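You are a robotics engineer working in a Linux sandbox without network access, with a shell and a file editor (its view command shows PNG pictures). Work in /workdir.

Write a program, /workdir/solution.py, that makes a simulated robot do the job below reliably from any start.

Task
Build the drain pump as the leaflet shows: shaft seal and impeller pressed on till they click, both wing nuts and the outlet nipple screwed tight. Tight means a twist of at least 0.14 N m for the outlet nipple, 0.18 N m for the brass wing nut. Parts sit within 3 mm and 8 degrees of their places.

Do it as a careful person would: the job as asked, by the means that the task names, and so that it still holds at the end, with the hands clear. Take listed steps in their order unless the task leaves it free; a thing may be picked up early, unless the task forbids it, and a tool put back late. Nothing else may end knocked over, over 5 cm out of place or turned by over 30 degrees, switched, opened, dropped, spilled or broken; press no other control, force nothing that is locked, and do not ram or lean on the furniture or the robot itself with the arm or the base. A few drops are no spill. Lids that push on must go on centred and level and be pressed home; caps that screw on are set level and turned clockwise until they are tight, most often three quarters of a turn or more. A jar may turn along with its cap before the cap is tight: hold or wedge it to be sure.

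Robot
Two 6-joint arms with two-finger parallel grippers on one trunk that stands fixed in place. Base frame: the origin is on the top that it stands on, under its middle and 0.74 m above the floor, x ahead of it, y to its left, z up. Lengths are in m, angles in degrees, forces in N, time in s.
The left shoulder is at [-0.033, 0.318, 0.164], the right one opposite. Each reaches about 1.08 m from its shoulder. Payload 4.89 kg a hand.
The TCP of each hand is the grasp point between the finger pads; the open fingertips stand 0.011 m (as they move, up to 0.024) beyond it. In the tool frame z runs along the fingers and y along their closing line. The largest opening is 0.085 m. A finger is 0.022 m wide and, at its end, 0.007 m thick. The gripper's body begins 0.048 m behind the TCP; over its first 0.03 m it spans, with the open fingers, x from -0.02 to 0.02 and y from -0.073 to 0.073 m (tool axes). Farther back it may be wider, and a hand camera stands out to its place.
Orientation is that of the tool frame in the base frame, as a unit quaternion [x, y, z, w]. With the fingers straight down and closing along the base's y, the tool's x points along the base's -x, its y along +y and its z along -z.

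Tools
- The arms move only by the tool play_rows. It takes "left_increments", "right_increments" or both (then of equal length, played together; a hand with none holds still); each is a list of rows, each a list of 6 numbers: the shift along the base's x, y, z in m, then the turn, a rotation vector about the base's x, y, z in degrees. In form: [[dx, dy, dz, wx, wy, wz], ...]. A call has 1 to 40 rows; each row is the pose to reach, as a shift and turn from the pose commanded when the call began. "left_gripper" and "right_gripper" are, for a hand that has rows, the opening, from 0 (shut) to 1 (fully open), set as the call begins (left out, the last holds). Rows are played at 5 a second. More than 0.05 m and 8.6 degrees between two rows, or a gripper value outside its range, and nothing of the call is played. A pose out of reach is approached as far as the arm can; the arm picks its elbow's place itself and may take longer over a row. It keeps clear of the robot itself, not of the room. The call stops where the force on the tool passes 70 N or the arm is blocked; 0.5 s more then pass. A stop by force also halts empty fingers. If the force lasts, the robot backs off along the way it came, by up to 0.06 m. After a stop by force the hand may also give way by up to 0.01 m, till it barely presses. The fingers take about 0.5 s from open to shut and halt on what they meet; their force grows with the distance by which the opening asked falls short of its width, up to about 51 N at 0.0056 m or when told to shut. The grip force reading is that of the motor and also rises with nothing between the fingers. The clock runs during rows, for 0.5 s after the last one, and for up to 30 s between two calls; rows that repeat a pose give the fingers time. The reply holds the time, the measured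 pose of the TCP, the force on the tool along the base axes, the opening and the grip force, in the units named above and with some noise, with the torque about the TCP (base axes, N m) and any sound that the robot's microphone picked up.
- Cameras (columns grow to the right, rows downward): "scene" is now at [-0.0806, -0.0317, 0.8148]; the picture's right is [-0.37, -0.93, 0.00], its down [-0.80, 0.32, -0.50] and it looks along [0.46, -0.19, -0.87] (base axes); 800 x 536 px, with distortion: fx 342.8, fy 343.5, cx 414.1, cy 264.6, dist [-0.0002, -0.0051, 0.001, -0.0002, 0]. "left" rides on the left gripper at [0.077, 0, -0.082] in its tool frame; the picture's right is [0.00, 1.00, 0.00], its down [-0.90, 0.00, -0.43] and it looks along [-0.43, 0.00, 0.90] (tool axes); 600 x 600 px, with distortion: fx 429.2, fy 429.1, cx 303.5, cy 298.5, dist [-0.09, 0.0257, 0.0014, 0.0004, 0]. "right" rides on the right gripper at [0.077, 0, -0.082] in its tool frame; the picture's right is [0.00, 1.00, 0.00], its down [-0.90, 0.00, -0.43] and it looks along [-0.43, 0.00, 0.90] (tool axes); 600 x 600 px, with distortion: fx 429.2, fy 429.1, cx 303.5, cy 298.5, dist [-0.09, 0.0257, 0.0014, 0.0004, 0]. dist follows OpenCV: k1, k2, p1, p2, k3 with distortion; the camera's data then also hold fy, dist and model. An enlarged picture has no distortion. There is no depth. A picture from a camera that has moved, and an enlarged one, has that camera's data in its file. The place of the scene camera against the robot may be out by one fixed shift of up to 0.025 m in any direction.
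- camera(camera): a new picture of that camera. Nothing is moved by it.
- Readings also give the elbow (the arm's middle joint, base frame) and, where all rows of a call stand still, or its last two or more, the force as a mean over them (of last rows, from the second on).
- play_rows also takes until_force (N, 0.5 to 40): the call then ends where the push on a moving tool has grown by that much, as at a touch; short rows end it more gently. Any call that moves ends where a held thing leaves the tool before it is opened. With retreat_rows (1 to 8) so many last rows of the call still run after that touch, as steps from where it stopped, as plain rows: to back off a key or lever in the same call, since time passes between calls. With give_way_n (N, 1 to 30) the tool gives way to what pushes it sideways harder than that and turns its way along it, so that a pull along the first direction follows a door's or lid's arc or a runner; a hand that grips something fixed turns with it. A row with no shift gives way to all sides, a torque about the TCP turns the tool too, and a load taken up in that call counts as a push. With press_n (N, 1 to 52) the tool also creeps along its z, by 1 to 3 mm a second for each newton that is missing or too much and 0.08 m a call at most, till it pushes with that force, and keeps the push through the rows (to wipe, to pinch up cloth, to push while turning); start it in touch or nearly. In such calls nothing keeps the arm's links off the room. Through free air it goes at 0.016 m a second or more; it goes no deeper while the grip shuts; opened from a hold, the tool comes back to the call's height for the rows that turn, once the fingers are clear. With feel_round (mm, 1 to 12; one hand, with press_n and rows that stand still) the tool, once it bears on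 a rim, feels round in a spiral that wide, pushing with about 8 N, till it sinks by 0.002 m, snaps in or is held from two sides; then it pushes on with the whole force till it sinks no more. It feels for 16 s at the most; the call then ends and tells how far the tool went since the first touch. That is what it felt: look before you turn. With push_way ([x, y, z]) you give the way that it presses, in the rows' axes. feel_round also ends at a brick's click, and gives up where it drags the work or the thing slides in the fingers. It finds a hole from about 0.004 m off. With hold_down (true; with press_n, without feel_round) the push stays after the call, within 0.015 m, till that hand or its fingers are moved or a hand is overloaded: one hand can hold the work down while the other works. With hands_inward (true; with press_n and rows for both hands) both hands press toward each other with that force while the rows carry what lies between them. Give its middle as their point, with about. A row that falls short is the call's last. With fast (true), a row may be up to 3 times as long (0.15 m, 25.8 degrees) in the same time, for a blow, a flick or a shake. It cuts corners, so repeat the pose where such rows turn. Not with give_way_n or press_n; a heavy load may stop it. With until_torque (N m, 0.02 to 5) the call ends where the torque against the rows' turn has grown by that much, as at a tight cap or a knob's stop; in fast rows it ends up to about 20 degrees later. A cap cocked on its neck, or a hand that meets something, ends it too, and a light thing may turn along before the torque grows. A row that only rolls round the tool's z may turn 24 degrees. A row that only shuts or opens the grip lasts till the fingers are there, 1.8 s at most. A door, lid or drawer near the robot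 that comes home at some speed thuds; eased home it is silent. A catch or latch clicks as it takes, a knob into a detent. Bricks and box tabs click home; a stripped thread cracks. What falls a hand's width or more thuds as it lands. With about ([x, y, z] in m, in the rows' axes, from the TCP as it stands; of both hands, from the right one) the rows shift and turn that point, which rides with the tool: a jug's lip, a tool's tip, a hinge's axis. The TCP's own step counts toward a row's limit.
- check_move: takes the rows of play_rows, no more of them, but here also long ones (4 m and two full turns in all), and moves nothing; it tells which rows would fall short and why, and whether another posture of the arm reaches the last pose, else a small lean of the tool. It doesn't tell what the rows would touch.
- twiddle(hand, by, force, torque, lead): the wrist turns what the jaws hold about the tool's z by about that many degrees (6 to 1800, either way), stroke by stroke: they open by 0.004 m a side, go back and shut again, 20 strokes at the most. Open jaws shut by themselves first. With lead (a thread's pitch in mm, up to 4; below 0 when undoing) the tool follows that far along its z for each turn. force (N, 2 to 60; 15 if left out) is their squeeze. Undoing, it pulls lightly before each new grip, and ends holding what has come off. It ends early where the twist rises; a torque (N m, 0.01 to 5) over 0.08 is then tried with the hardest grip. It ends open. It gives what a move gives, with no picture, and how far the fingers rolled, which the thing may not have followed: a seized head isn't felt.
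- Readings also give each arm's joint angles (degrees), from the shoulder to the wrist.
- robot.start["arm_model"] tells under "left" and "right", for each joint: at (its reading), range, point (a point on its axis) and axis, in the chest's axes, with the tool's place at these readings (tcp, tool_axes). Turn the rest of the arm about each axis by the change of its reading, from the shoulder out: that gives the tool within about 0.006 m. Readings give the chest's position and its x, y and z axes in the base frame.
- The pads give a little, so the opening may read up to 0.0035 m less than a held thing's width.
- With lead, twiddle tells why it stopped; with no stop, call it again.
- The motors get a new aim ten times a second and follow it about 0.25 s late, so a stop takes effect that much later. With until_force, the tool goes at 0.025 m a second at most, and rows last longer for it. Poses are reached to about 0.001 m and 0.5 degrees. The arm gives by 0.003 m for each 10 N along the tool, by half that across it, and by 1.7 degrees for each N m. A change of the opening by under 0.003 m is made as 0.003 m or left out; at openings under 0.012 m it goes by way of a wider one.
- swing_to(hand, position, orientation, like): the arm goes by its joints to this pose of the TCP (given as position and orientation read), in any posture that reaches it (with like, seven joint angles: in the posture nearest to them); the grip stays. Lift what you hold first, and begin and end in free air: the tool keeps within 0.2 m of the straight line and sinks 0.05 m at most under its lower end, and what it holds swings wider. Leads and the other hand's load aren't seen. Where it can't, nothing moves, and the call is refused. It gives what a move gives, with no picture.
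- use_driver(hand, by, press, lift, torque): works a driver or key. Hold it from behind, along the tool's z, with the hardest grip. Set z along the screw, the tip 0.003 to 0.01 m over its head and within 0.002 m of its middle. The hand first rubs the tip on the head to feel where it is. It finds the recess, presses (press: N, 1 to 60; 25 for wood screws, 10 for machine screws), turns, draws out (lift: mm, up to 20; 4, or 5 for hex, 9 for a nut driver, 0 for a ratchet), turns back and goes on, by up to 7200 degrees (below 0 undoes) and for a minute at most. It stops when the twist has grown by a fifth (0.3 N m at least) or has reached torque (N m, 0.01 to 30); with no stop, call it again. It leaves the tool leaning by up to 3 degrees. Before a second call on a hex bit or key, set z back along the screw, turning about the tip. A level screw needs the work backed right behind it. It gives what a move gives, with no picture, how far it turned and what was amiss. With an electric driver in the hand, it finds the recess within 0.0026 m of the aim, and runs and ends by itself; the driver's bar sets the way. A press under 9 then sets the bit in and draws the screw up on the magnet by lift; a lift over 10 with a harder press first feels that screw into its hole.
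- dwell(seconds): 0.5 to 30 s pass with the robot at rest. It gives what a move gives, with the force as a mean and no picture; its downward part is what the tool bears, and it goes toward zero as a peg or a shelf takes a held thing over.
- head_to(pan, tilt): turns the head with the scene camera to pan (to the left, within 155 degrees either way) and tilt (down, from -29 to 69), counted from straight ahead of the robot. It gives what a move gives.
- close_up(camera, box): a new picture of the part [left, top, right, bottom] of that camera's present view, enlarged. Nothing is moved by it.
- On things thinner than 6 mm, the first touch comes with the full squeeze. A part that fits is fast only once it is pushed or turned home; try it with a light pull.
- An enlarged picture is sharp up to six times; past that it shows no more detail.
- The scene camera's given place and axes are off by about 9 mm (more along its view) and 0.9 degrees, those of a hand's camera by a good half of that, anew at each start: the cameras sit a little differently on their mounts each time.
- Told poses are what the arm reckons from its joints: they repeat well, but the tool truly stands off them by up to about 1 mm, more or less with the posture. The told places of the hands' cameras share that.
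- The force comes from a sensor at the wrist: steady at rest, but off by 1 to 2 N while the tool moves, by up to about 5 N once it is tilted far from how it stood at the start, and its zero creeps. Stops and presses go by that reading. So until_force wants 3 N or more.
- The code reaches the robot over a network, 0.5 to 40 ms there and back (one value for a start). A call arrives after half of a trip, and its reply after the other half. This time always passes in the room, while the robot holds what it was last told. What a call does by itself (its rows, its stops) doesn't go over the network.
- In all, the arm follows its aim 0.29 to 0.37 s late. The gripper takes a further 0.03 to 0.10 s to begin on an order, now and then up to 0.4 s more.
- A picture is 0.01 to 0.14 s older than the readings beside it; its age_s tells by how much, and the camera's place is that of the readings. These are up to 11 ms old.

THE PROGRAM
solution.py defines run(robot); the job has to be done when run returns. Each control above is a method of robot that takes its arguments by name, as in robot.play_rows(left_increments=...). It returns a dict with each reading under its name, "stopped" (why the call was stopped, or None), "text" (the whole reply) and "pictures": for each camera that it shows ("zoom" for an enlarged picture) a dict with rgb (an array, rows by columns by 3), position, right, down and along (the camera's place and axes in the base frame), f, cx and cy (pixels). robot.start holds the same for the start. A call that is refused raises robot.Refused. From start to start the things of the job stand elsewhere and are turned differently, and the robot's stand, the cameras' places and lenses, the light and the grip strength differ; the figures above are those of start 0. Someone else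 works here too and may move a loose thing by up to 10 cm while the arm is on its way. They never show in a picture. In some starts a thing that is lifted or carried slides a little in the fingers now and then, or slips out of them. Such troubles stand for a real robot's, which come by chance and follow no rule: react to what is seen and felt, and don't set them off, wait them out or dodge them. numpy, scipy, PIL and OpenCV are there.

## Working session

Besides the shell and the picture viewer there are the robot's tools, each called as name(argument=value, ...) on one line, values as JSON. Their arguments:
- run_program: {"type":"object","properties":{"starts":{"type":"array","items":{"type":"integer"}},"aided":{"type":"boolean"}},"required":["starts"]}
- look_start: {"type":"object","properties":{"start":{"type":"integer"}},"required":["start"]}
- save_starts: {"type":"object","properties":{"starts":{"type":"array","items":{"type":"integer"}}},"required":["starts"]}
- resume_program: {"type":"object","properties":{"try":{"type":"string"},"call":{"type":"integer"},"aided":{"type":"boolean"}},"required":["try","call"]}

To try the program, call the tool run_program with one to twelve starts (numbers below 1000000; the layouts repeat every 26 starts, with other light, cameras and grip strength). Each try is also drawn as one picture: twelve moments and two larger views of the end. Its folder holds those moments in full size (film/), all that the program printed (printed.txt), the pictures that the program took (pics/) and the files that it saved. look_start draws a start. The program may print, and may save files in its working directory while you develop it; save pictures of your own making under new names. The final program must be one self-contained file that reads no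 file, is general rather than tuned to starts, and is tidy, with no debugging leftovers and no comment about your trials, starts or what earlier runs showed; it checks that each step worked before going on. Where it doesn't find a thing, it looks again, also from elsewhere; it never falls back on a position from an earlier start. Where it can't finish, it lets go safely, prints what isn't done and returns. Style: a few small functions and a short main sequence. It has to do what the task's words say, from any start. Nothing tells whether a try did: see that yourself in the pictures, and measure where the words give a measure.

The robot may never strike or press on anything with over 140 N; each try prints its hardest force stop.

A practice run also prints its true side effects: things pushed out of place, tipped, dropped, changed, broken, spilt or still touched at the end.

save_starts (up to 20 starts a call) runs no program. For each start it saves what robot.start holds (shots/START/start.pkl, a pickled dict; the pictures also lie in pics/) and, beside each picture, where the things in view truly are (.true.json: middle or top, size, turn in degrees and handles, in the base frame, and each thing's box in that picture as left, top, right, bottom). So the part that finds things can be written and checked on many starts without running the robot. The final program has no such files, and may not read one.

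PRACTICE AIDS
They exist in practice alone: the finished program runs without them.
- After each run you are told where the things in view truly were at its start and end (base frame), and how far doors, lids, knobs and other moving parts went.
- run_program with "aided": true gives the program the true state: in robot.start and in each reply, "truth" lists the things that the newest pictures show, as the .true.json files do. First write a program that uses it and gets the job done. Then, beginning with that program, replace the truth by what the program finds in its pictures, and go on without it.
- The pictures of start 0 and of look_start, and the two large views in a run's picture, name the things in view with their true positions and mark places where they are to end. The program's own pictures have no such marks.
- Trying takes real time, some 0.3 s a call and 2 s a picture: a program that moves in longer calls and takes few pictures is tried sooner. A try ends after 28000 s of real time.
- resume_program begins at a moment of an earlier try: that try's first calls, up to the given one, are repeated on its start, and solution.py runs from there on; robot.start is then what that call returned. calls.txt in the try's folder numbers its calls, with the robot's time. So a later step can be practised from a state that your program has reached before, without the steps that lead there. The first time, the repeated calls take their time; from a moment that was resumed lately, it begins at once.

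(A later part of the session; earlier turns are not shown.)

View /workdir/v/sc0.png

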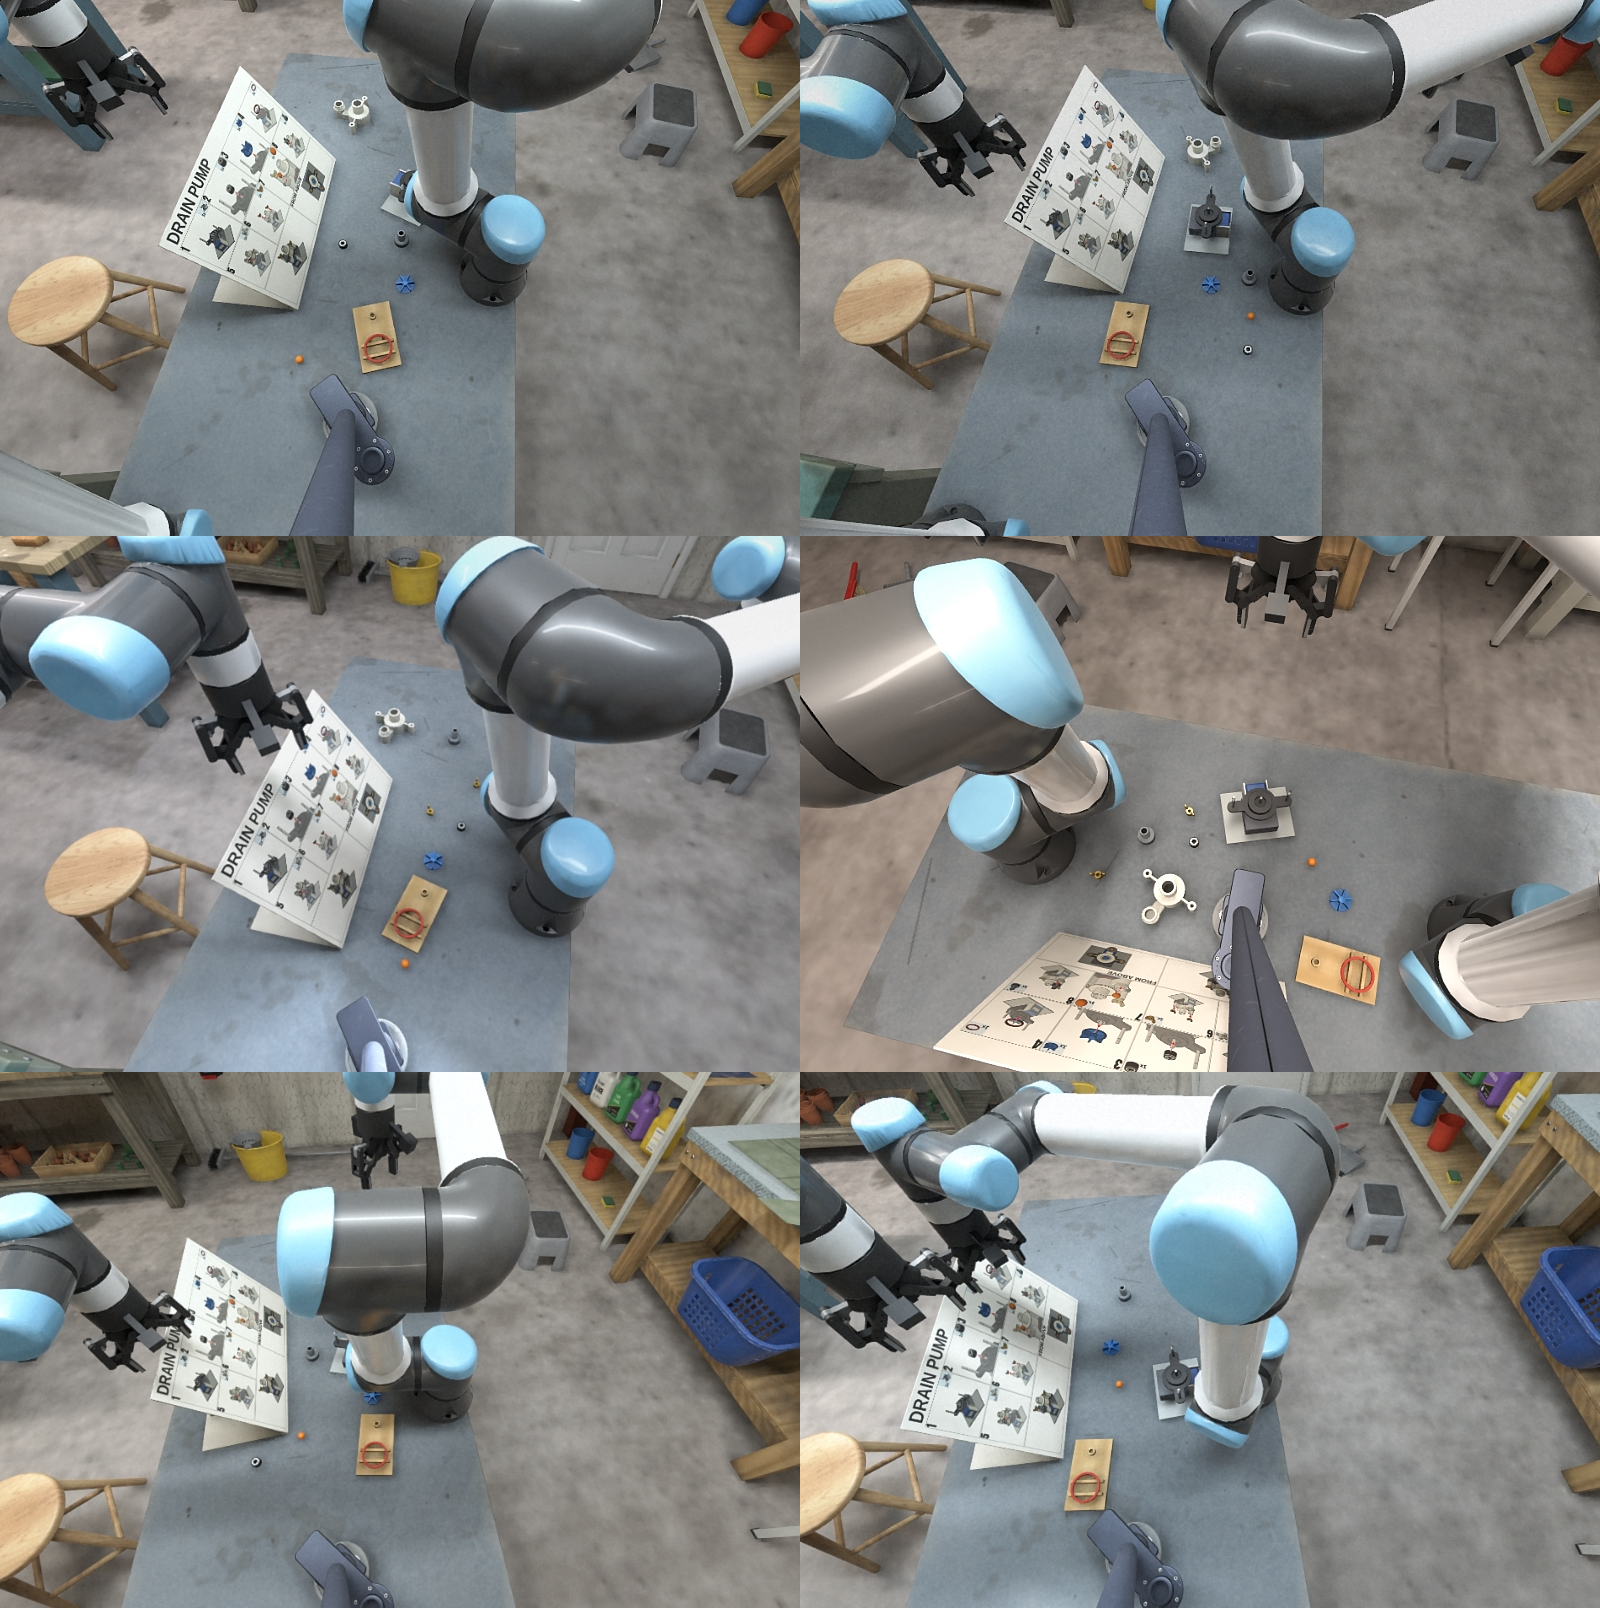

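View /workdir/v/sc1.png

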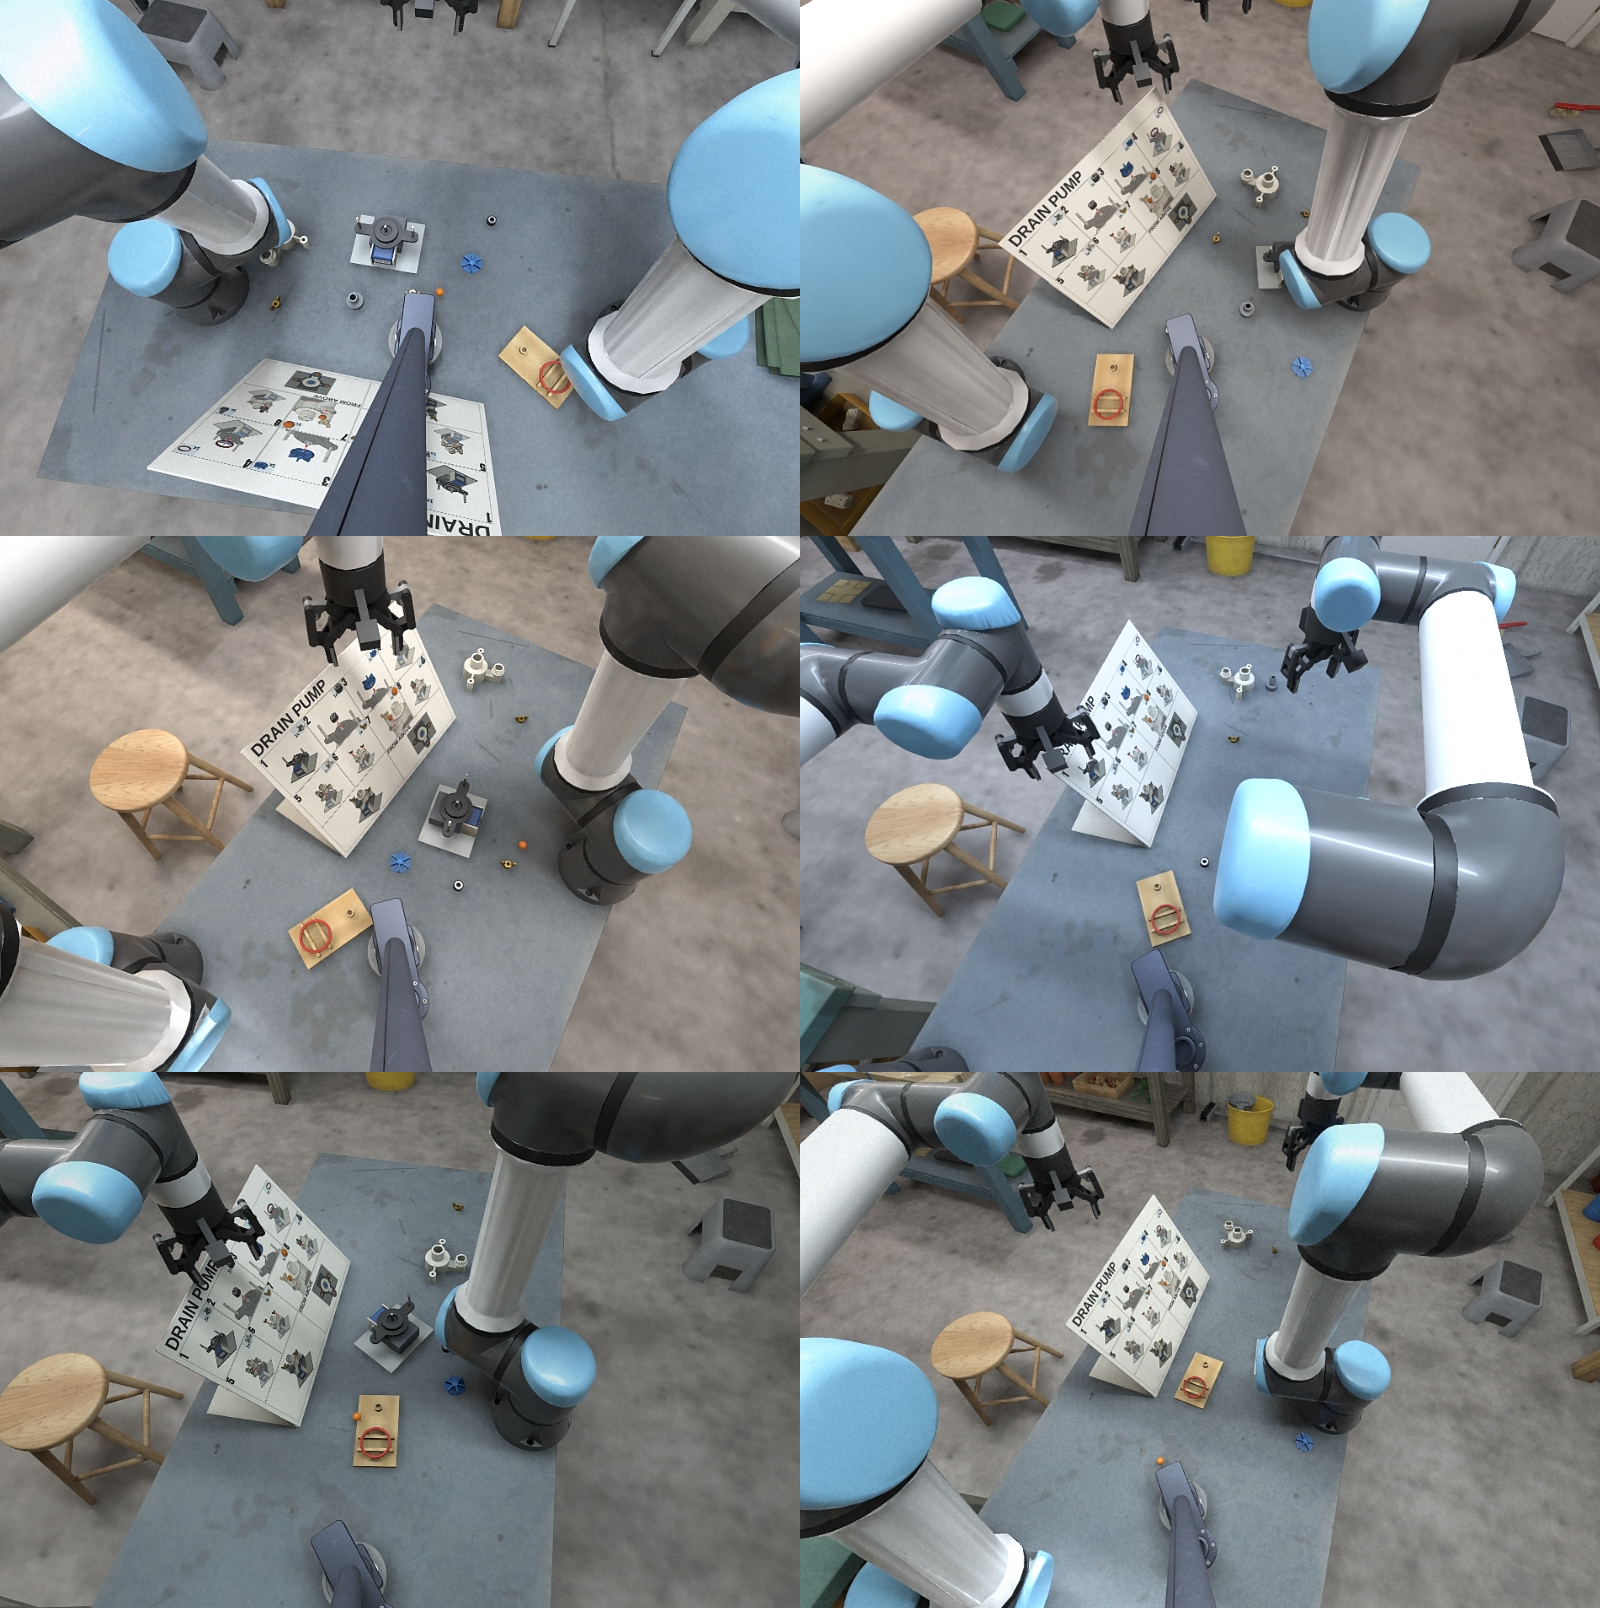

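```bash
cd /workdir; cat > solution.py <<'E'
import numpy as np, time
from scipy.spatial.transform import Rotation as Rot
from PIL import Image
def pose(r,h): return np.array(r[h+'_position']), Rot.from_quat(r[h+'_orientation'])
def run(robot):
    r=robot.start
    print([m for m in dir(robot) if not m.startswith('__')])
    print(r['truth'] if 'truth' in r else None)
    def goto(h,p,R):
        nonlocal r
        p0,R0=pose(r,h)
        dp=np.array(p)-p0; w=(R*R0.inv()).as_rotvec(degrees=True)
        n=int(max(np.linalg.norm(dp)/0.045,np.linalg.norm(w)/8))+1
        rows=[list(np.r_[dp,w]*(i+1)/n) for i in range(n)]
        t=time.time()
        r=robot.play_rows(**{h+'_increments':rows})
        print(time.time()-t, r.keys(), r['pictures'].keys()); print(r['text'])
    def down(yaw): return Rot.from_euler('z',yaw,degrees=True)*Rot.from_quat([0,1,0,0])
    goto('left',[0.45,0.3,0.4],down(0))
    goto('right',[0.35,-0.45,0.35],down(47))
    # tilt towards leaflet
    R=Rot.from_rotvec(np.radians(25)*np.array([0.73,-0.68,0]))*down(47)
    goto('right',[0.30,-0.17,0.27],R)
    c=robot.camera(camera='right'); print(c['text'])
    for b in ([0,100,300,400],[300,100,600,400],[0,0,300,300],[300,0,600,300]):
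        c=robot.close_up(camera='right',box=b); print(c['text'],{k:(v if k!='rgb' else v.shape) for k,v in c['pictures']['zoom'].items()})
    c=robot.close_up(camera='scene',box=[240,120,420,345]); print(c['text'],{k:(v if k!='rgb' else v.shape) for k,v in c['pictures']['zoom'].items()})
E
```

```text
(no output)
```

run_program(starts=[0], aided=true)

```text
start 0: the program ran to its end; ended at 7 s after 9 calls; force stops 0; side effects: none; picture: runs/003_start0/film.png
truly, at the start (base frame, m): drain pump motor middle [0.347, -0.405, 0.056], turned 48.0 degrees; sealing ring middle [0.135, -0.104, 0.022], turned -50.0 degrees; pump housing middle [0.654, -0.367, 0.029], turned 154.0 degrees; check ball middle [0.304, -0.151, 0.008], turned -94.0 degrees; shaft seal middle [0.081, -0.051, 0.006], turned 116.0 degrees; impeller middle [0.126, -0.32, 0.007], turned -23.0 degrees; brass wing nut middle [0.522, -0.42, 0.009], turned 57.0 degrees; brass wing nut middle [0.478, -0.576, 0.009], turned 113.0 degrees; outlet nipple middle [0.273, -0.268, 0.02], turned -44.0 degrees; leaflet middle [0.411, -0.038, 0.133], turned -43.0 degrees; small parts board middle [0.154, -0.127, 0.01], turned -50.0 degrees
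truly, at the end (base frame, m): drain pump motor middle [0.347, -0.405, 0.056], turned 48.0 degrees; sealing ring middle [0.135, -0.104, 0.022], turned -50.0 degrees; pump housing middle [0.654, -0.367, 0.029], turned 154.0 degrees; check ball middle [0.304, -0.151, 0.008], turned -94.0 degrees; shaft seal middle [0.081, -0.051, 0.006], turned 116.0 degrees; impeller middle [0.126, -0.32, 0.007], turned -23.0 degrees; brass wing nut middle [0.522, -0.42, 0.009], turned 57.0 degrees; outlet nipple middle [0.273, -0.268, 0.02], turned -44.0 degrees; leaflet middle [0.411, -0.038, 0.133], turned -43.0 degrees; small parts board middle [0.154, -0.127, 0.01], turned -50.0 degrees
orce', 'right_joint angles', 'right_elbow', "right joints allow a turn about the tool's z of", 'chest position', 'chest axes', 'head pan, tilt', 'truth', 'pictures']) dict_keys([])
clock: 6.8
left_position: [0.4498, 0.2998, 0.3995]
left_orientation: [0.0, 1.0, 0.0, 0.0]
left_wrist_force: [-0.4, -0.1, 0.1]
left_ft_torque: [0.02, -0.06, 0.01]
left_width: 0.0851
left_grip_force: 0.1
left_joint angles: [-2.1, -13.8, 0.0, 94.3, 80.4, 90.0, -2.1]
left_elbow: [-0.0408, 0.409, 0.577]
right_position: [0.2996, -0.17, 0.2707]
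right_orientation: [-0.391, 0.895, 0.088, 0.196]
right_wrist_force: [0.5, -1.8, -0.3]
right_ft_torque: [0.25, 0.05, 0.11]
right_width: 0.0851
right_grip_force: 0.0
right_joint angles: [12.4, -41.2, 0.0, 135.4, 114.9, 75.9, -32.2]
right_elbow: [-0.215, -0.4728, 0.484]
right joints allow a turn about the tool's z of: [200.0, -140.0]
chest position: [0.0, 0.0001, 0.164]
chest axes: [[1.0, 0.0, 0.0], [0.0, 1.0, 0.0], [0.0, 0.0, 1.0]]
head pan, tilt: [-21.8, 60.0]
taken
1.88 times; it has an f, cx and cy of its own {'position': array([ 0.229 , -0.2467,  0.312 ]), 'right': array([-0.7335,  0.6796,  0.0052]), 'down': array([0.4373, 0.4661, 0.7691]), 'along': array([ 0.5202,  0.5664, -0.6392]), 'f': 807.8, 'cx': 606.4, 'cy': 399.0, 'age_s': 0.092, 'rgb': (600, 600, 3)}
1.89 times; it has an f, cx and cy of its own {'position': array([ 0.2291, -0.2467,  0.312 ]), 'right': array([-0.7335,  0.6796,  0.0055]), 'down': array([0.4372, 0.4658, 0.7693]), 'along': array([ 0.5202,  0.5667, -0.6389]), 'f': 811.8, 'cx': 6.7, 'cy': 399.2, 'age_s': 0.079, 'rgb': (600, 600, 3)}
1.85 times; it has an f, cx and cy of its own {'position': array([ 0.2291, -0.2467,  0.3119]), 'right': array([-0.7336,  0.6796,  0.0056]), 'down': array([0.4372, 0.4655, 0.7695]), 'along': array([ 0.5202,  0.5669, -0.6387]), 'f': 794.9, 'cx': 606.2, 'cy': 597.2, 'age_s': 0.099, 'rgb': (600, 600, 3)}
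1.86 times; it has an f, cx and cy of its own {'position': array([ 0.2291, -0.2467,  0.3119]), 'right': array([-0.7336,  0.6795,  0.0057]), 'down': array([0.437 , 0.4653, 0.7697]), 'along': array([ 0.5203,  0.5672, -0.6384]), 'f': 796.9, 'cx': 7.7, 'cy': 597.1, 'age_s': 0.085, 'rgb': (600, 600, 3)}
2.39 times; it has an f, cx and cy of its own {'position': array([-0.0806, -0.0318,  0.8148]), 'right': array([-0.3712, -0.9286,  0.    ]), 'down': array([-0.8045,  0.3216, -0.4995]), 'along': array([ 0.4638, -0.1854, -0.8663]), 'f': 819.4, 'cx': 601.2, 'cy': 345.7, 'age_s': 0.096, 'rgb': (538, 800, 3)}
```

```bash
cd /workdir; ls runs/003_start0 runs/003_start0/pics; cat runs/003_start0/calls.txt; head -c 2500 runs/003_start0/printed.txt
```

```text
runs/003_start0:
calls.txt
film
film.png
pics
printed.txt
solution.py

runs/003_start0/pics:
000_left.json
000_left.png
000_right.json
000_right.png
000_scene.json
000_scene.png
005_right.json
005_right.png
006_zoom.json
006_zoom.png
007_zoom.json
007_zoom.png
008_zoom.json
008_zoom.png
009_zoom.json
009_zoom.png
010_zoom.json
010_zoom.png
1 2.5 s play_rows
2 4.8 s play_rows
3 6.8 s play_rows
4 6.8 s camera
5 6.8 s close_up
6 6.8 s close_up
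7 6.9 s close_up
8 6.9 s close_up
9 6.9 s close_up
['Refused', '_answer', '_n', 'start']
[{'name': 'drain pump motor', 'centre': [0.347, -0.405, 0.056], 'size': [0.14, 0.11, 0.111], 'yaw': 48.0, 'tilt': 0, 'foot_top_z': [0.0, 0.111]}, {'name': 'sealing ring', 'centre': [0.135, -0.104, 0.022], 'size': [0.058, 0.058, 0.005], 'yaw': -50.0, 'tilt': 0, 'foot_top_z': [0.019, 0.024]}, {'name': 'pump housing', 'centre': [0.654, -0.367, 0.029], 'size': [0.12, 0.101, 0.058], 'yaw': 154.0, 'tilt': 0, 'foot_top_z': [0.0, 0.058]}, {'name': 'check ball', 'centre': [0.304, -0.151, 0.008], 'size': [0.016, 0.016, 0.016], 'yaw': -94.0, 'tilt': 0, 'foot_top_z': [0.0, 0.016]}, {'name': 'shaft seal', 'centre': [0.081, -0.051, 0.006], 'size': [0.02, 0.02, 0.012], 'yaw': 116.0, 'tilt': 0, 'foot_top_z': [0.0, 0.012]}, {'name': 'impeller', 'centre': [0.126, -0.32, 0.007], 'size': [0.042, 0.042, 0.014], 'yaw': -23.0, 'tilt': 0, 'foot_top_z': [0.0, 0.014]}, {'name': 'brass wing nut', 'centre': [0.522, -0.42, 0.009], 'size': [0.032, 0.015, 0.018], 'yaw': 57.0, 'tilt': 0, 'foot_top_z': [0.0, 0.018]}, {'name': 'brass wing nut', 'centre': [0.478, -0.576, 0.009], 'size': [0.032, 0.015, 0.018], 'yaw': 113.0, 'tilt': 0, 'foot_top_z': [0.0, 0.018]}, {'name': 'outlet nipple', 'centre': [0.273, -0.268, 0.02], 'size': [0.034, 0.034, 0.04], 'yaw': -44.0, 'tilt': 0, 'foot_top_z': [0.0, 0.04]}, {'name': 'leaflet', 'centre': [0.411, -0.038, 0.133], 'size': [0.42, 0.193, 0.265], 'yaw': -43.0, 'tilt': 0, 'foot_top_z': [0.0, 0.265]}, {'name': 'small parts board', 'centre': [0.154, -0.127, 0.01], 'size': [0.14, 0.08, 0.019], 'yaw': -50.0, 'tilt': 0, 'foot_top_z': [0.0, 0.019]}]
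1.8557310104370117 dict_keys(['stopped', 'text', 'clock', 'left_position', 'left_orientation', 'left_wrist_force', 'left_ft_torque', 'left_width', 'left_grip_force', 'left_joint angles', 'left_elbow', 'right_position', 'right_orientation', 'right_wrist_force', 'right_ft_torque', 'right_width', 'right_grip_force', 'right_joint angles', 'right_elbow', "left joints allow a turn about the tool's z of", 'chest position', 'chest axes', 'head pan, tilt', 'truth', 'pictures']) dict_keys([])
clock: 2.5
left_position: [0.4499, 0.3001, 0.3996]
left_orientation: [0.0, 1.0, -0.002, 0.0]
left_wrist_force: [-0.4, 0.0, -0.1]
left_ft_torque: [0.0, -0.07, 0.01]
left_width: 0.0851
left_grip_force: 0.0
left_joint angles: [-2.2, -13.8, 0.0, 94.3, 80.4, 89.8, -2.2]
left_elbow: [-0.0408, 0.409, 0.577]
right_position: [0.3064, -0.7792, 0.2717]
right_orientation: [0.0, 1.0, 0.0, 0.0]
right_wrist_force:
```

View /workdir/runs/003_start0/pics/005_right.png

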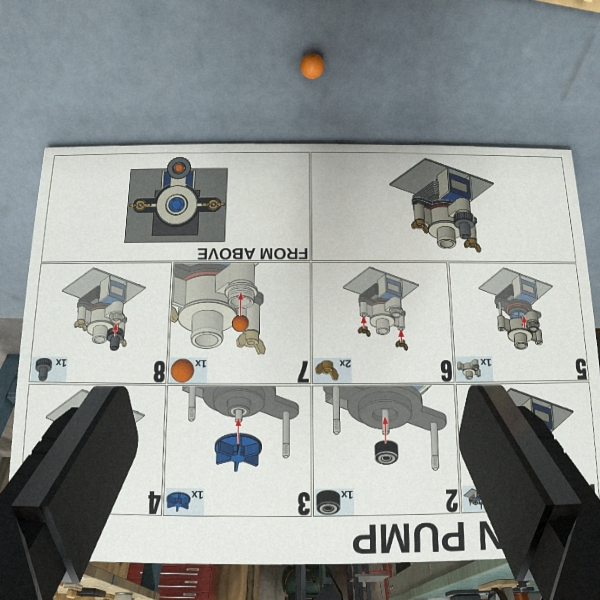

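```bash
cd /workdir; cat > solution.py <<'E'
import numpy as np, time, pickle
from scipy.spatial.transform import Rotation as Rot
from PIL import Image
def pose(r,h): return np.array(r[h+'_position']), Rot.from_quat(r[h+'_orientation'])
def run(robot):
    r=robot.start
    T={t['name']:t for t in r['truth']}
    def goto(h,p,R):
        nonlocal r
        p0,R0=pose(r,h)
        dp=np.array(p)-p0; w=(R*R0.inv()).as_rotvec(degrees=True)
        n=int(max(np.linalg.norm(dp)/0.045,np.linalg.norm(w)/8))+1
        rows=[list(np.r_[dp,w]*(i+1)/n) for i in range(n)]
        rows+=[rows[-1]]*2
        r=robot.play_rows(**{h+'_increments':rows})
        print(r['stopped'],r[h+'_position'],p,r[h+'_joint angles'])
    def down(yaw): return Rot.from_euler('z',yaw,degrees=True)*Rot.from_quat([0,1,0,0])
    goto('left',[0.45,0.3,0.4],down(0))
    goto('right',[0.35,-0.45,0.35],down(47))
    R=Rot.from_rotvec(np.radians(35)*np.array([0.73,-0.68,0]))*down(47)
    goto('right',[0.28,-0.19,0.33],R)
    c=robot.camera(camera='right')
    for y in (40,190):
      for x in (30,210,390):
        c=robot.close_up(camera='right',box=[x,y,x+180,y+180])
    R=Rot.from_rotvec(np.radians(0)*np.array([0.73,-0.68,0]))*down(47)
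    goto('right',[0.35,-0.35,0.3],R)
    # camera looks at parts
    def view(name,target,yaw,dist,tilt,half):
        R=Rot.from_euler('z',yaw,degrees=True)*Rot.from_euler('y',-tilt,degrees=True)*Rot.from_quat([0,1,0,0])
        d=R.apply([-0.43,0,0.903])
        cam=np.array(target)-d*dist
        p=cam-R.apply([0.077,0,-0.082])
        goto('right',p,R)
        c=robot.close_up(camera='right',box=[int(303-half),int(298-half),int(303+half),int(298+half)])
        Image.fromarray(c['pictures']['zoom']['rgb']).save(name+'.png')
        pickle.dump(c['pictures']['zoom'],open(name+'.pkl','wb'))
    m=T['drain pump motor']['centre']
    view('motor_top',[m[0],m[1],0.08],48,0.22,-25.4,170)
    view('motor_45',[m[0],m[1],0.08],48-90,0.22,25,170)
    view('motor_side',[m[0],m[1],0.08],48-90,0.22,50,170)
    goto('right',[0.5,-0.45,0.25],down(-42))
    m=T['pump housing']['centre']
    view('housing_top',m,-26,0.2,-25.4,150)
    view('housing_45',m,-26,0.2,25,150)
    m=[0.522,-0.42,0.009]
    view('nut_top',m,-33,0.16,-25.4,60)
    view('nut_45',m,-33,0.16,30,60)
    goto('right',[0.4,-0.35,0.25],down(0))
    m=T['outlet nipple']['centre']
    view('nipple_top',m,0,0.17,-25.4,80)
    view('nipple_45',m,-20,0.17,30,80)
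    m=T['impeller']['centre']
    goto('right',[0.25,-0.25,0.25],down(-60))
    view('impeller_top',m,-90,0.17,-25.4,70)
    view('impeller_45',m,-90,0.17,20,70)
    m=T['small parts board']['centre']
    goto('right',[0.25,-0.15,0.2],down(-140))
    view('board_top',m,-140,0.2,-25.4,170)
    view('board_45',m,-140,0.2,15,170)
    m=T['shaft seal']['centre']
    view('seal_45',m,-170,0.2,15,40)
E
```

```text
(no output)
```

run_program(starts=[0], aided=true)

```text
start 0: the program ran to its end; ended at 48 s after 43 calls; force stops 0; side effects: none; picture: runs/004_start0/film.png
truly, at the start (base frame, m): drain pump motor middle [0.347, -0.405, 0.056], turned 48.0 degrees; sealing ring middle [0.135, -0.104, 0.022], turned -50.0 degrees; pump housing middle [0.654, -0.367, 0.029], turned 154.0 degrees; check ball middle [0.304, -0.151, 0.008], turned -94.0 degrees; shaft seal middle [0.081, -0.051, 0.006], turned 116.0 degrees; impeller middle [0.126, -0.32, 0.007], turned -23.0 degrees; brass wing nut middle [0.522, -0.42, 0.009], turned 57.0 degrees; brass wing nut middle [0.478, -0.576, 0.009], turned 113.0 degrees; outlet nipple middle [0.273, -0.268, 0.02], turned -44.0 degrees; leaflet middle [0.411, -0.038, 0.133], turned -43.0 degrees; small parts board middle [0.154, -0.127, 0.01], turned -50.0 degrees
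truly, at the end (base frame, m): drain pump motor middle [0.347, -0.405, 0.056], turned 48.0 degrees; sealing ring middle [0.135, -0.104, 0.022], turned -50.0 degrees; pump housing middle [0.654, -0.367, 0.029], turned 154.0 degrees; check ball middle [0.304, -0.151, 0.008], turned -94.0 degrees; shaft seal middle [0.081, -0.051, 0.006], turned 116.0 degrees; impeller middle [0.126, -0.32, 0.007], turned -23.0 degrees; brass wing nut middle [0.522, -0.42, 0.009], turned 57.0 degrees; brass wing nut middle [0.478, -0.576, 0.009], turned 113.0 degrees; outlet nipple middle [0.273, -0.268, 0.02], turned -44.0 degrees; small parts board middle [0.154, -0.127, 0.01], turned -50.0 degrees; leaflet middle [0.411, -0.038, 0.133], turned -43.0 degrees
None [0.4498, 0.3, 0.3995] [0.45, 0.3, 0.4] [-2.1, -13.8, 0.0, 94.3, 80.5, 90.0, -2.1]
None [0.3498, -0.4497, 0.3506] [0.35, -0.45, 0.35] [-33.3, -32.4, 0.0, 112.2, 79.9, 89.9, -80.0]
None [0.2802, -0.1902, 0.3299] [0.28, -0.19, 0.33] [-2.9, -56.2, 0.0, 133.3, 100.9, 63.9, -44.8]
None [0.3496, -0.3498, 0.2994] [0.35, -0.35, 0.3] [-13.0, -32.1, 0.0, 119.6, 87.7, 90.1, -59.9]
None [0.3705, -0.3798, 0.1932] [ 0.3698447  -0.37962839  0.19293235] [-2.6, -12.1, 0.0, 122.8, 94.1, 109.3, -47.8]
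None [0.2982, -0.3615, 0.178] [ 0.29850708 -0.36133678  0.17829179] [-2.8, -49.3, 0.0, 150.6, 121.0, 105.3, 36.6]
None [0.2833, -0.3478, 0.1577] [ 0.27218032 -0.33763206  0.14150522] [17.6, -42.9, 0.0, 158.6, 138.4, 123.3, 52.7]
None [0.5001, -0.4498, 0.2493] [0.5, -0.45, 0.25] [-21.6, -8.1, 0.0, 111.9, 103.6, 89.9, 20.5]
None [0.684, -0.3817, 0.122] [ 0.68470549 -0.38197607  0.12192928] [-11.3, 35.0, 0.0, 74.3, 84.7, 83.8, 13.4]
None [0.6098, -0.3454, 0.115] [ 0.60921585 -0.34515731  0.11455838] [-1.7, 12.4, 0.0, 123.9, 159.1, 100.1, 22.3]
None [0.5504, -0.4386, 0.0624] [ 0.55068859 -0.43863059  0.06192312] [-20.9, 22.4, 0.0, 104.3, 101.6, 84.5, 11.0]
None [0.5016, -0.4069, 0.0668] [ 0.50175567 -0.40685318  0.06720927] [-9.3, 9.0, 0.0, 145.6, 182.5, 101.8, 20.8]
None [0.3992, -0.3497, 0.2501] [0.4, -0.35, 0.25] [-11.1, -23.3, 0.0, 122.4, 99.2, 89.9, -11.4]
None [0.308, -0.2683, 0.0825] [ 0.30719616 -0.268       0.08292466] [2.9, -5.3, 0.0, 133.7, 103.2, 88.9, 2.9]
None [0.2578, -0.2591, 0.0835] [ 0.2425751  -0.25692624  0.08387948] [19.2, -32.8, 0.0, 158.7, 139.3, 101.2, 33.3]
None [0.2496, -0.2507, 0.2503] [0.25, -0.25, 0.25] [10.1, -40.4, 0.0, 129.7, 89.3, 90.1, 69.9]
None [0.2159, -0.2782, 0.2004] [ 0.126      -0.35419616  0.06992466] [-8.4, -55.0, 0.0, 139.7, 82.6, 83.1, 59.7]
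None [0.2161, -0.2783, 0.2006] [ 0.126      -0.29920694  0.0755313 ] [-8.3, -54.8, 0.0, 139.6, 82.7, 83.2, 59.8]
None [0.2493, -0.1509, 0.1998] [0.25, -0.15, 0.2] [30.9, -24.5, 0.0, 130.7, 106.3, 90.1, 171.0]
None [0.197, -0.1512, 0.1577] [ 0.12782963 -0.14895954  0.10292928] [35.6, -35.2, 0.0, 145.5, 121.5, 88.8, 175.3]
None [0.1971, -0.1495, 0.1545] [ 0.18020859 -0.10500838  0.10291092] [36.0, -33.8, 0.0, 145.0, 121.2, 89.0, 175.6]
None [0.1973, -0.1495, 0.1545] [ 0.11469312 -0.04505899  0.09891092] [35.5, -33.9, 0.0, 144.9, 120.8, 88.4, 175.3]
```

```bash
cd /workdir; ls runs/004_start0 runs/004_start0/pics | head -60 | tr '\n' ' '; python3 - <<'E'
from PIL import Image
import glob
fs=sorted(glob.glob('runs/004_start0/pics/*zoom.png'))[:6]
W=Image.new('RGB',(1800,1200))
for i,f in enumerate(fs): W.paste(Image.open(f),((i%3)*600,(i//3)*600))
W.rotate(180).resize((1500,1000),Image.LANCZOS).save('v/leaf.png')
E
```

```text
runs/004_start0: board_45.pkl board_45.png board_top.pkl board_top.png calls.txt film film.png housing_45.pkl housing_45.png housing_top.pkl housing_top.png impeller_45.pkl impeller_45.png impeller_top.pkl impeller_top.png motor_45.pkl motor_45.png motor_side.pkl motor_side.png motor_top.pkl motor_top.png nipple_45.pkl nipple_45.png nipple_top.pkl nipple_top.png nut_45.pkl nut_45.png nut_top.pkl nut_top.png pics printed.txt seal_45.pkl seal_45.png solution.py  runs/004_start0/pics: 000_left.json 000_left.png 000_right.json 000_right.png 000_scene.json 000_scene.png 005_right.json 005_right.png 006_zoom.json 006_zoom.png 007_zoom.json 007_zoom.png 008_zoom.json 008_zoom.png 009_zoom.json 009_zoom.png 010_zoom.json 010_zoom.png 011_zoom.json 011_zoom.png 015_zoom.json 015_zoom.png 017_zoom.json 
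```

View /workdir/v/leaf.png

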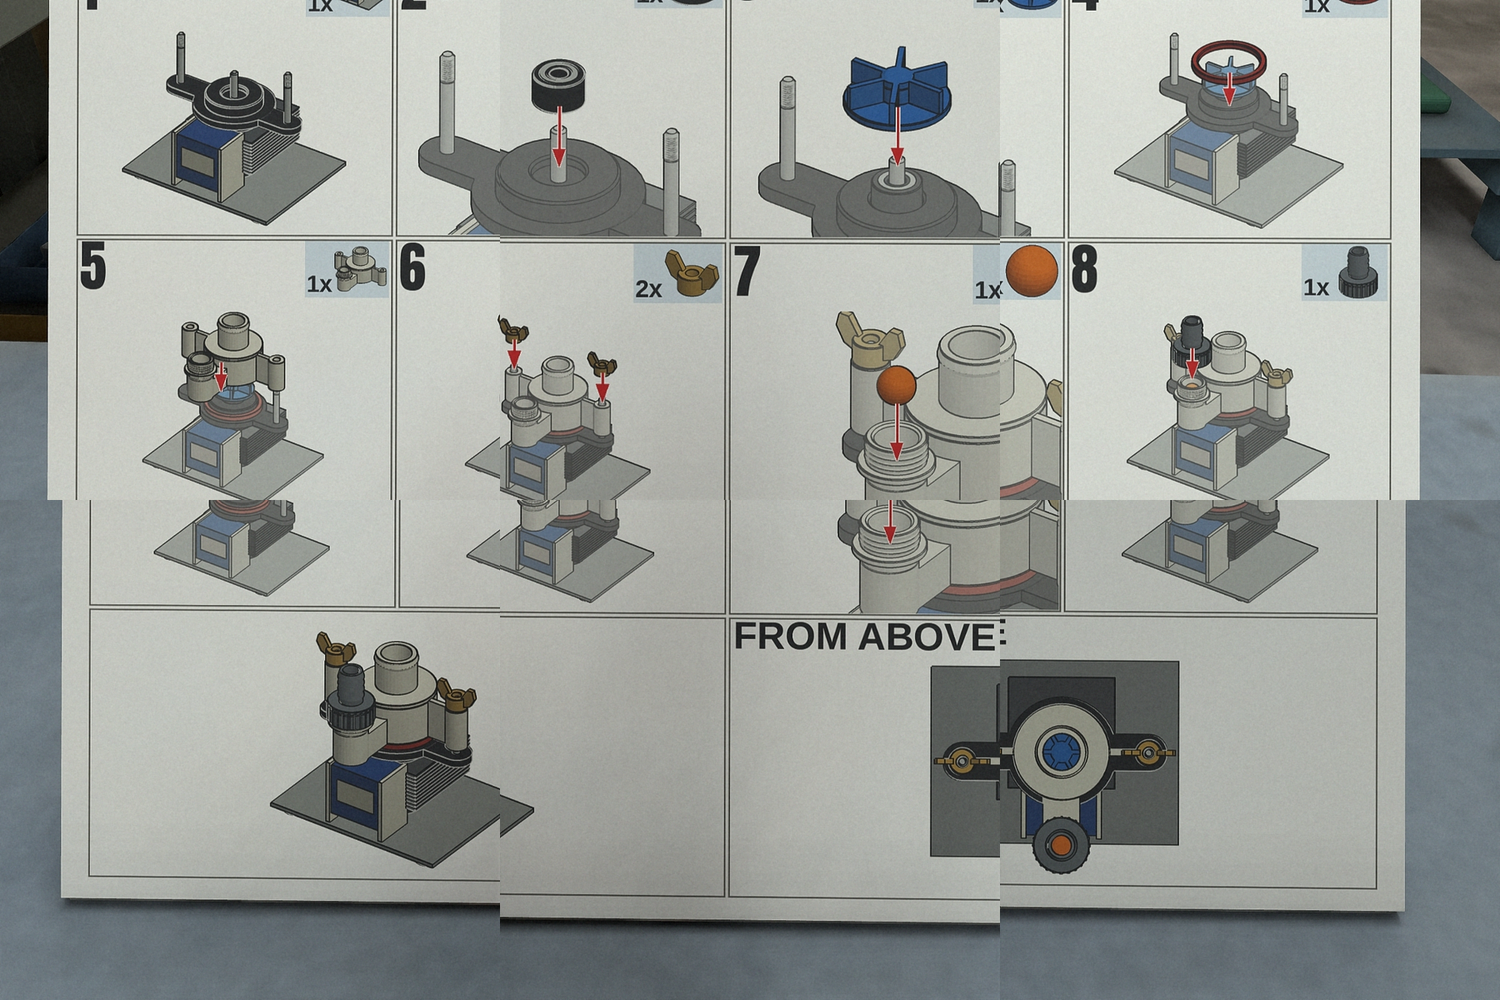

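```bash
cd /workdir; cat > mont.py <<'E'
import sys
from PIL import Image, ImageDraw
def mont(fs,out,cols=3,size=500):
    rows=(len(fs)+cols-1)//cols
    W=Image.new('RGB',(cols*size,rows*size))
    for i,f in enumerate(fs):
        im=Image.open(f).convert('RGB') if isinstance(f,str) else Image.fromarray(f)
        s=size/max(im.size); im=im.resize((int(im.size[0]*s),int(im.size[1]*s)),Image.LANCZOS)
        if isinstance(f,str): ImageDraw.Draw(im).text((3,3),'/'.join(f.split('/')[-3:])[-50:],fill=(255,255,0))
        W.paste(im,((i%cols)*size,(i//cols)*size))
    W.save(out)
if __name__=='__main__':
    mont(sys.argv[4:],sys.argv[1],int(sys.argv[2]),int(sys.argv[3]))
E
cd runs/004_start0; python3 ../../mont.py ../../v/a.png 3 550 motor_top.png motor_45.png motor_side.png housing_top.png housing_45.png board_45.png;  python3 ../../mont.py ../../v/b.png 4 380 nut_top.png nut_45.png nipple_top.png nipple_45.png
```

```text
(no output)
```

View /workdir/v/a.png

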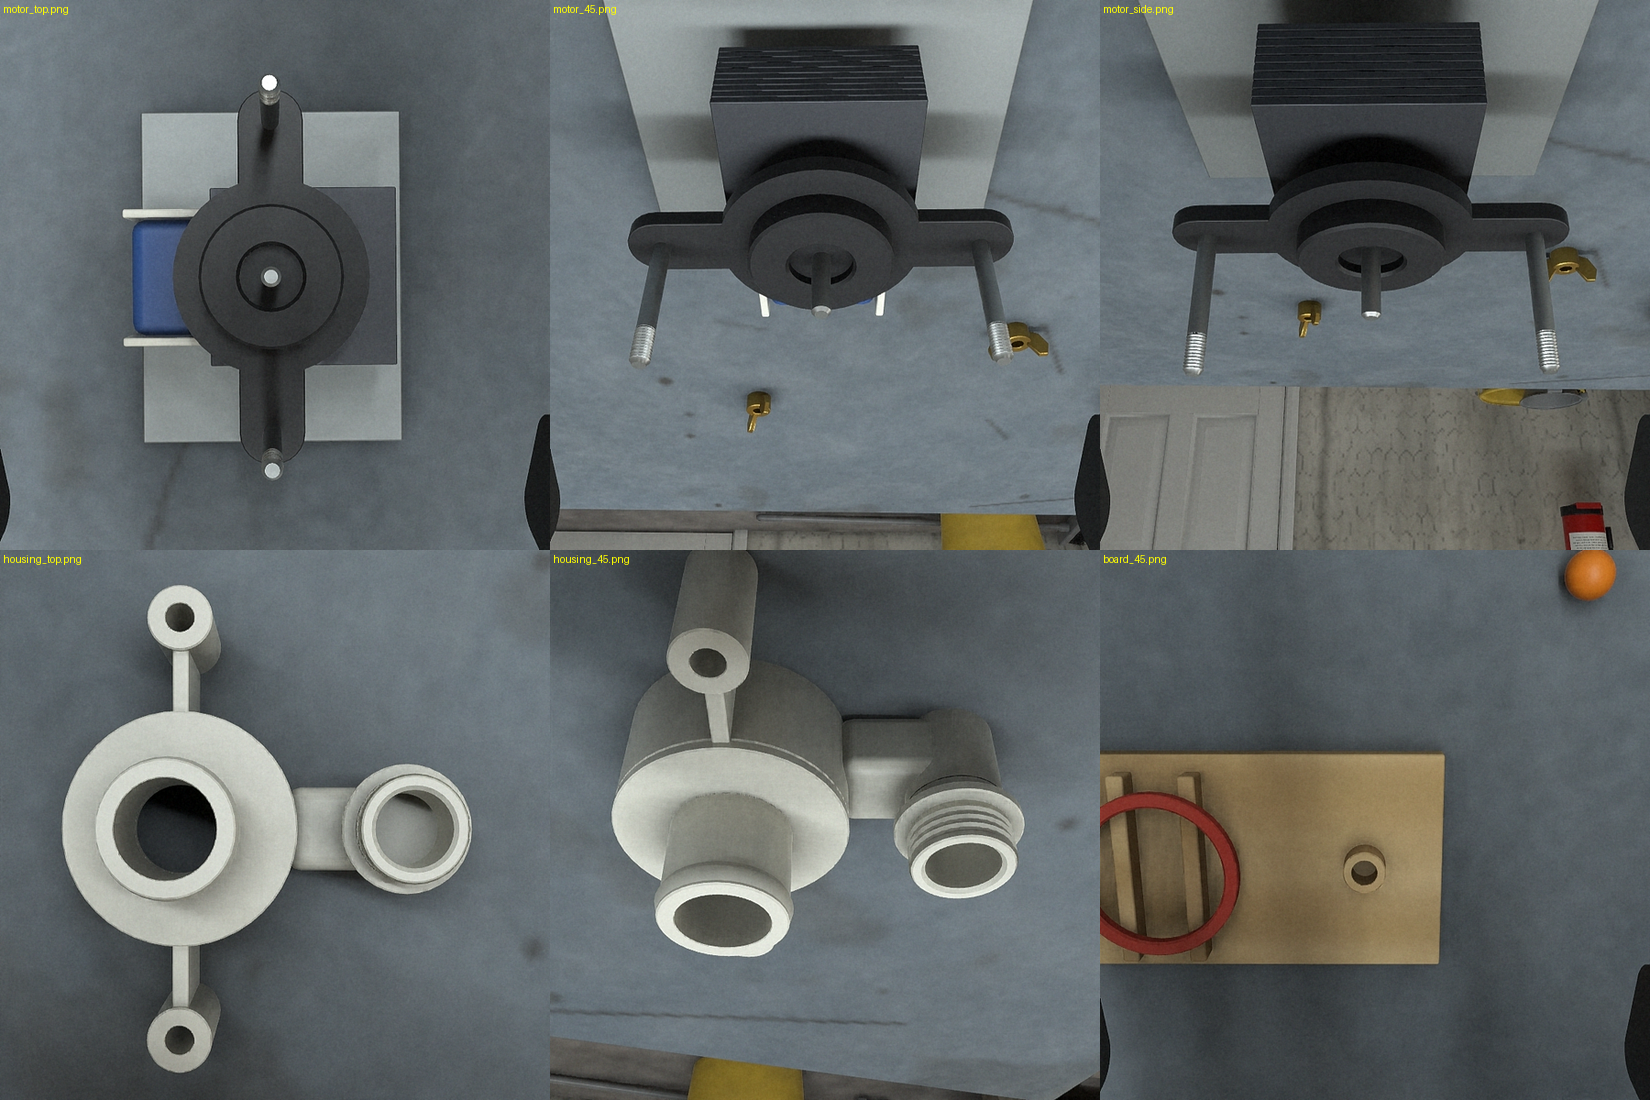

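View /workdir/v/b.png

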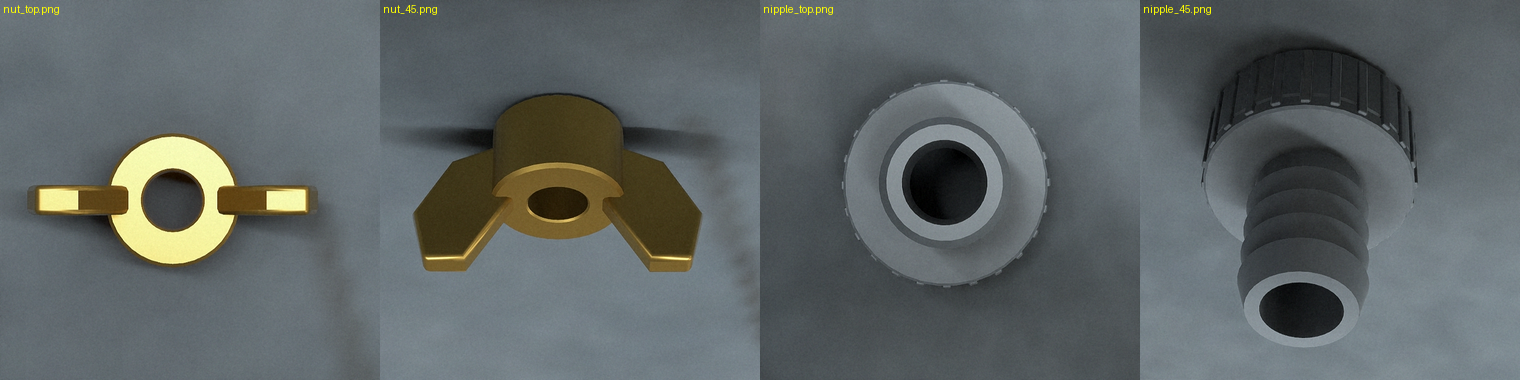

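```bash
cd /workdir; ls runs/004_start0/film; python3 -c "
from PIL import Image
print(Image.open('runs/004_start0/film.png').size)"
cat > layouts.py <<'E'
import json,glob,numpy as np
L={}
for s in range(26):
    th={}
    for f in glob.glob(f'shots/{s}/pics/*.true.json'):
        for x in json.load(open(f))['things']:
            th[(x['name'],tuple(x['centre']))]=x
    L[s]=list(th.values())
if __name__=='__main__':
    from PIL import Image, ImageDraw
    W=Image.new('RGB',(1400,1300),'white'); d=ImageDraw.Draw(W)
    P=lambda x,y:(500-y*1000,950-x*1000)
    col={'motor':'black','ring':'red','housing':'gray','ball':'orange','seal':'purple','impeller':'blue','nut':'olive','nipple':'green'}
    for c in ((0.06,0.42),(0.06,-0.42),(0,0)):
        for r in ((0.075,0.2,0.25) if c[0] else (0.05,)):
            u,v=P(*c); d.ellipse([u-r*1000,v-r*1000,u+r*1000,v+r*1000],outline='black')
    for s in L:
        print(s,len(L[s]),end=' | ')
        for x in L[s]:
            n=x['name'].split()[-1]; c=x['centre']
            if n in col:
                u,v=P(c[0],c[1]); d.ellipse([u-4,v-4,u+4,v+4],fill=col[n]); d.text((u+5,v-5),str(s),fill=col[n])
            if n=='leaflet':
                a=np.radians(x['yaw']); e=np.array([np.cos(a),np.sin(a)])*0.21
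                d.line([P(*(c[:2]+e)),P(*(c[:2]-e))],fill='lightgray')
    W.save('v/lay.png')
E
python3 layouts.py
```

```text
00_0s.png
01_6s.png
02_6s.png
03_12s.png
04_17s.png
05_25s.png
06_25s.png
07_30s.png
08_37s.png
09_45s.png
10_45s.png
11_48s.png
(1280, 1000)
0 11 | 1 10 | 2 11 | 3 11 | 4 9 | 5 10 | 6 11 | 7 10 | 8 7 | 9 11 | 10 9 | 11 8 | 12 10 | 13 9 | 14 10 | 15 9 | 16 11 | 17 10 | 18 11 | 19 10 | 20 11 | 21 11 | 22 10 | 23 11 | 24 11 | 25 9 | 
```

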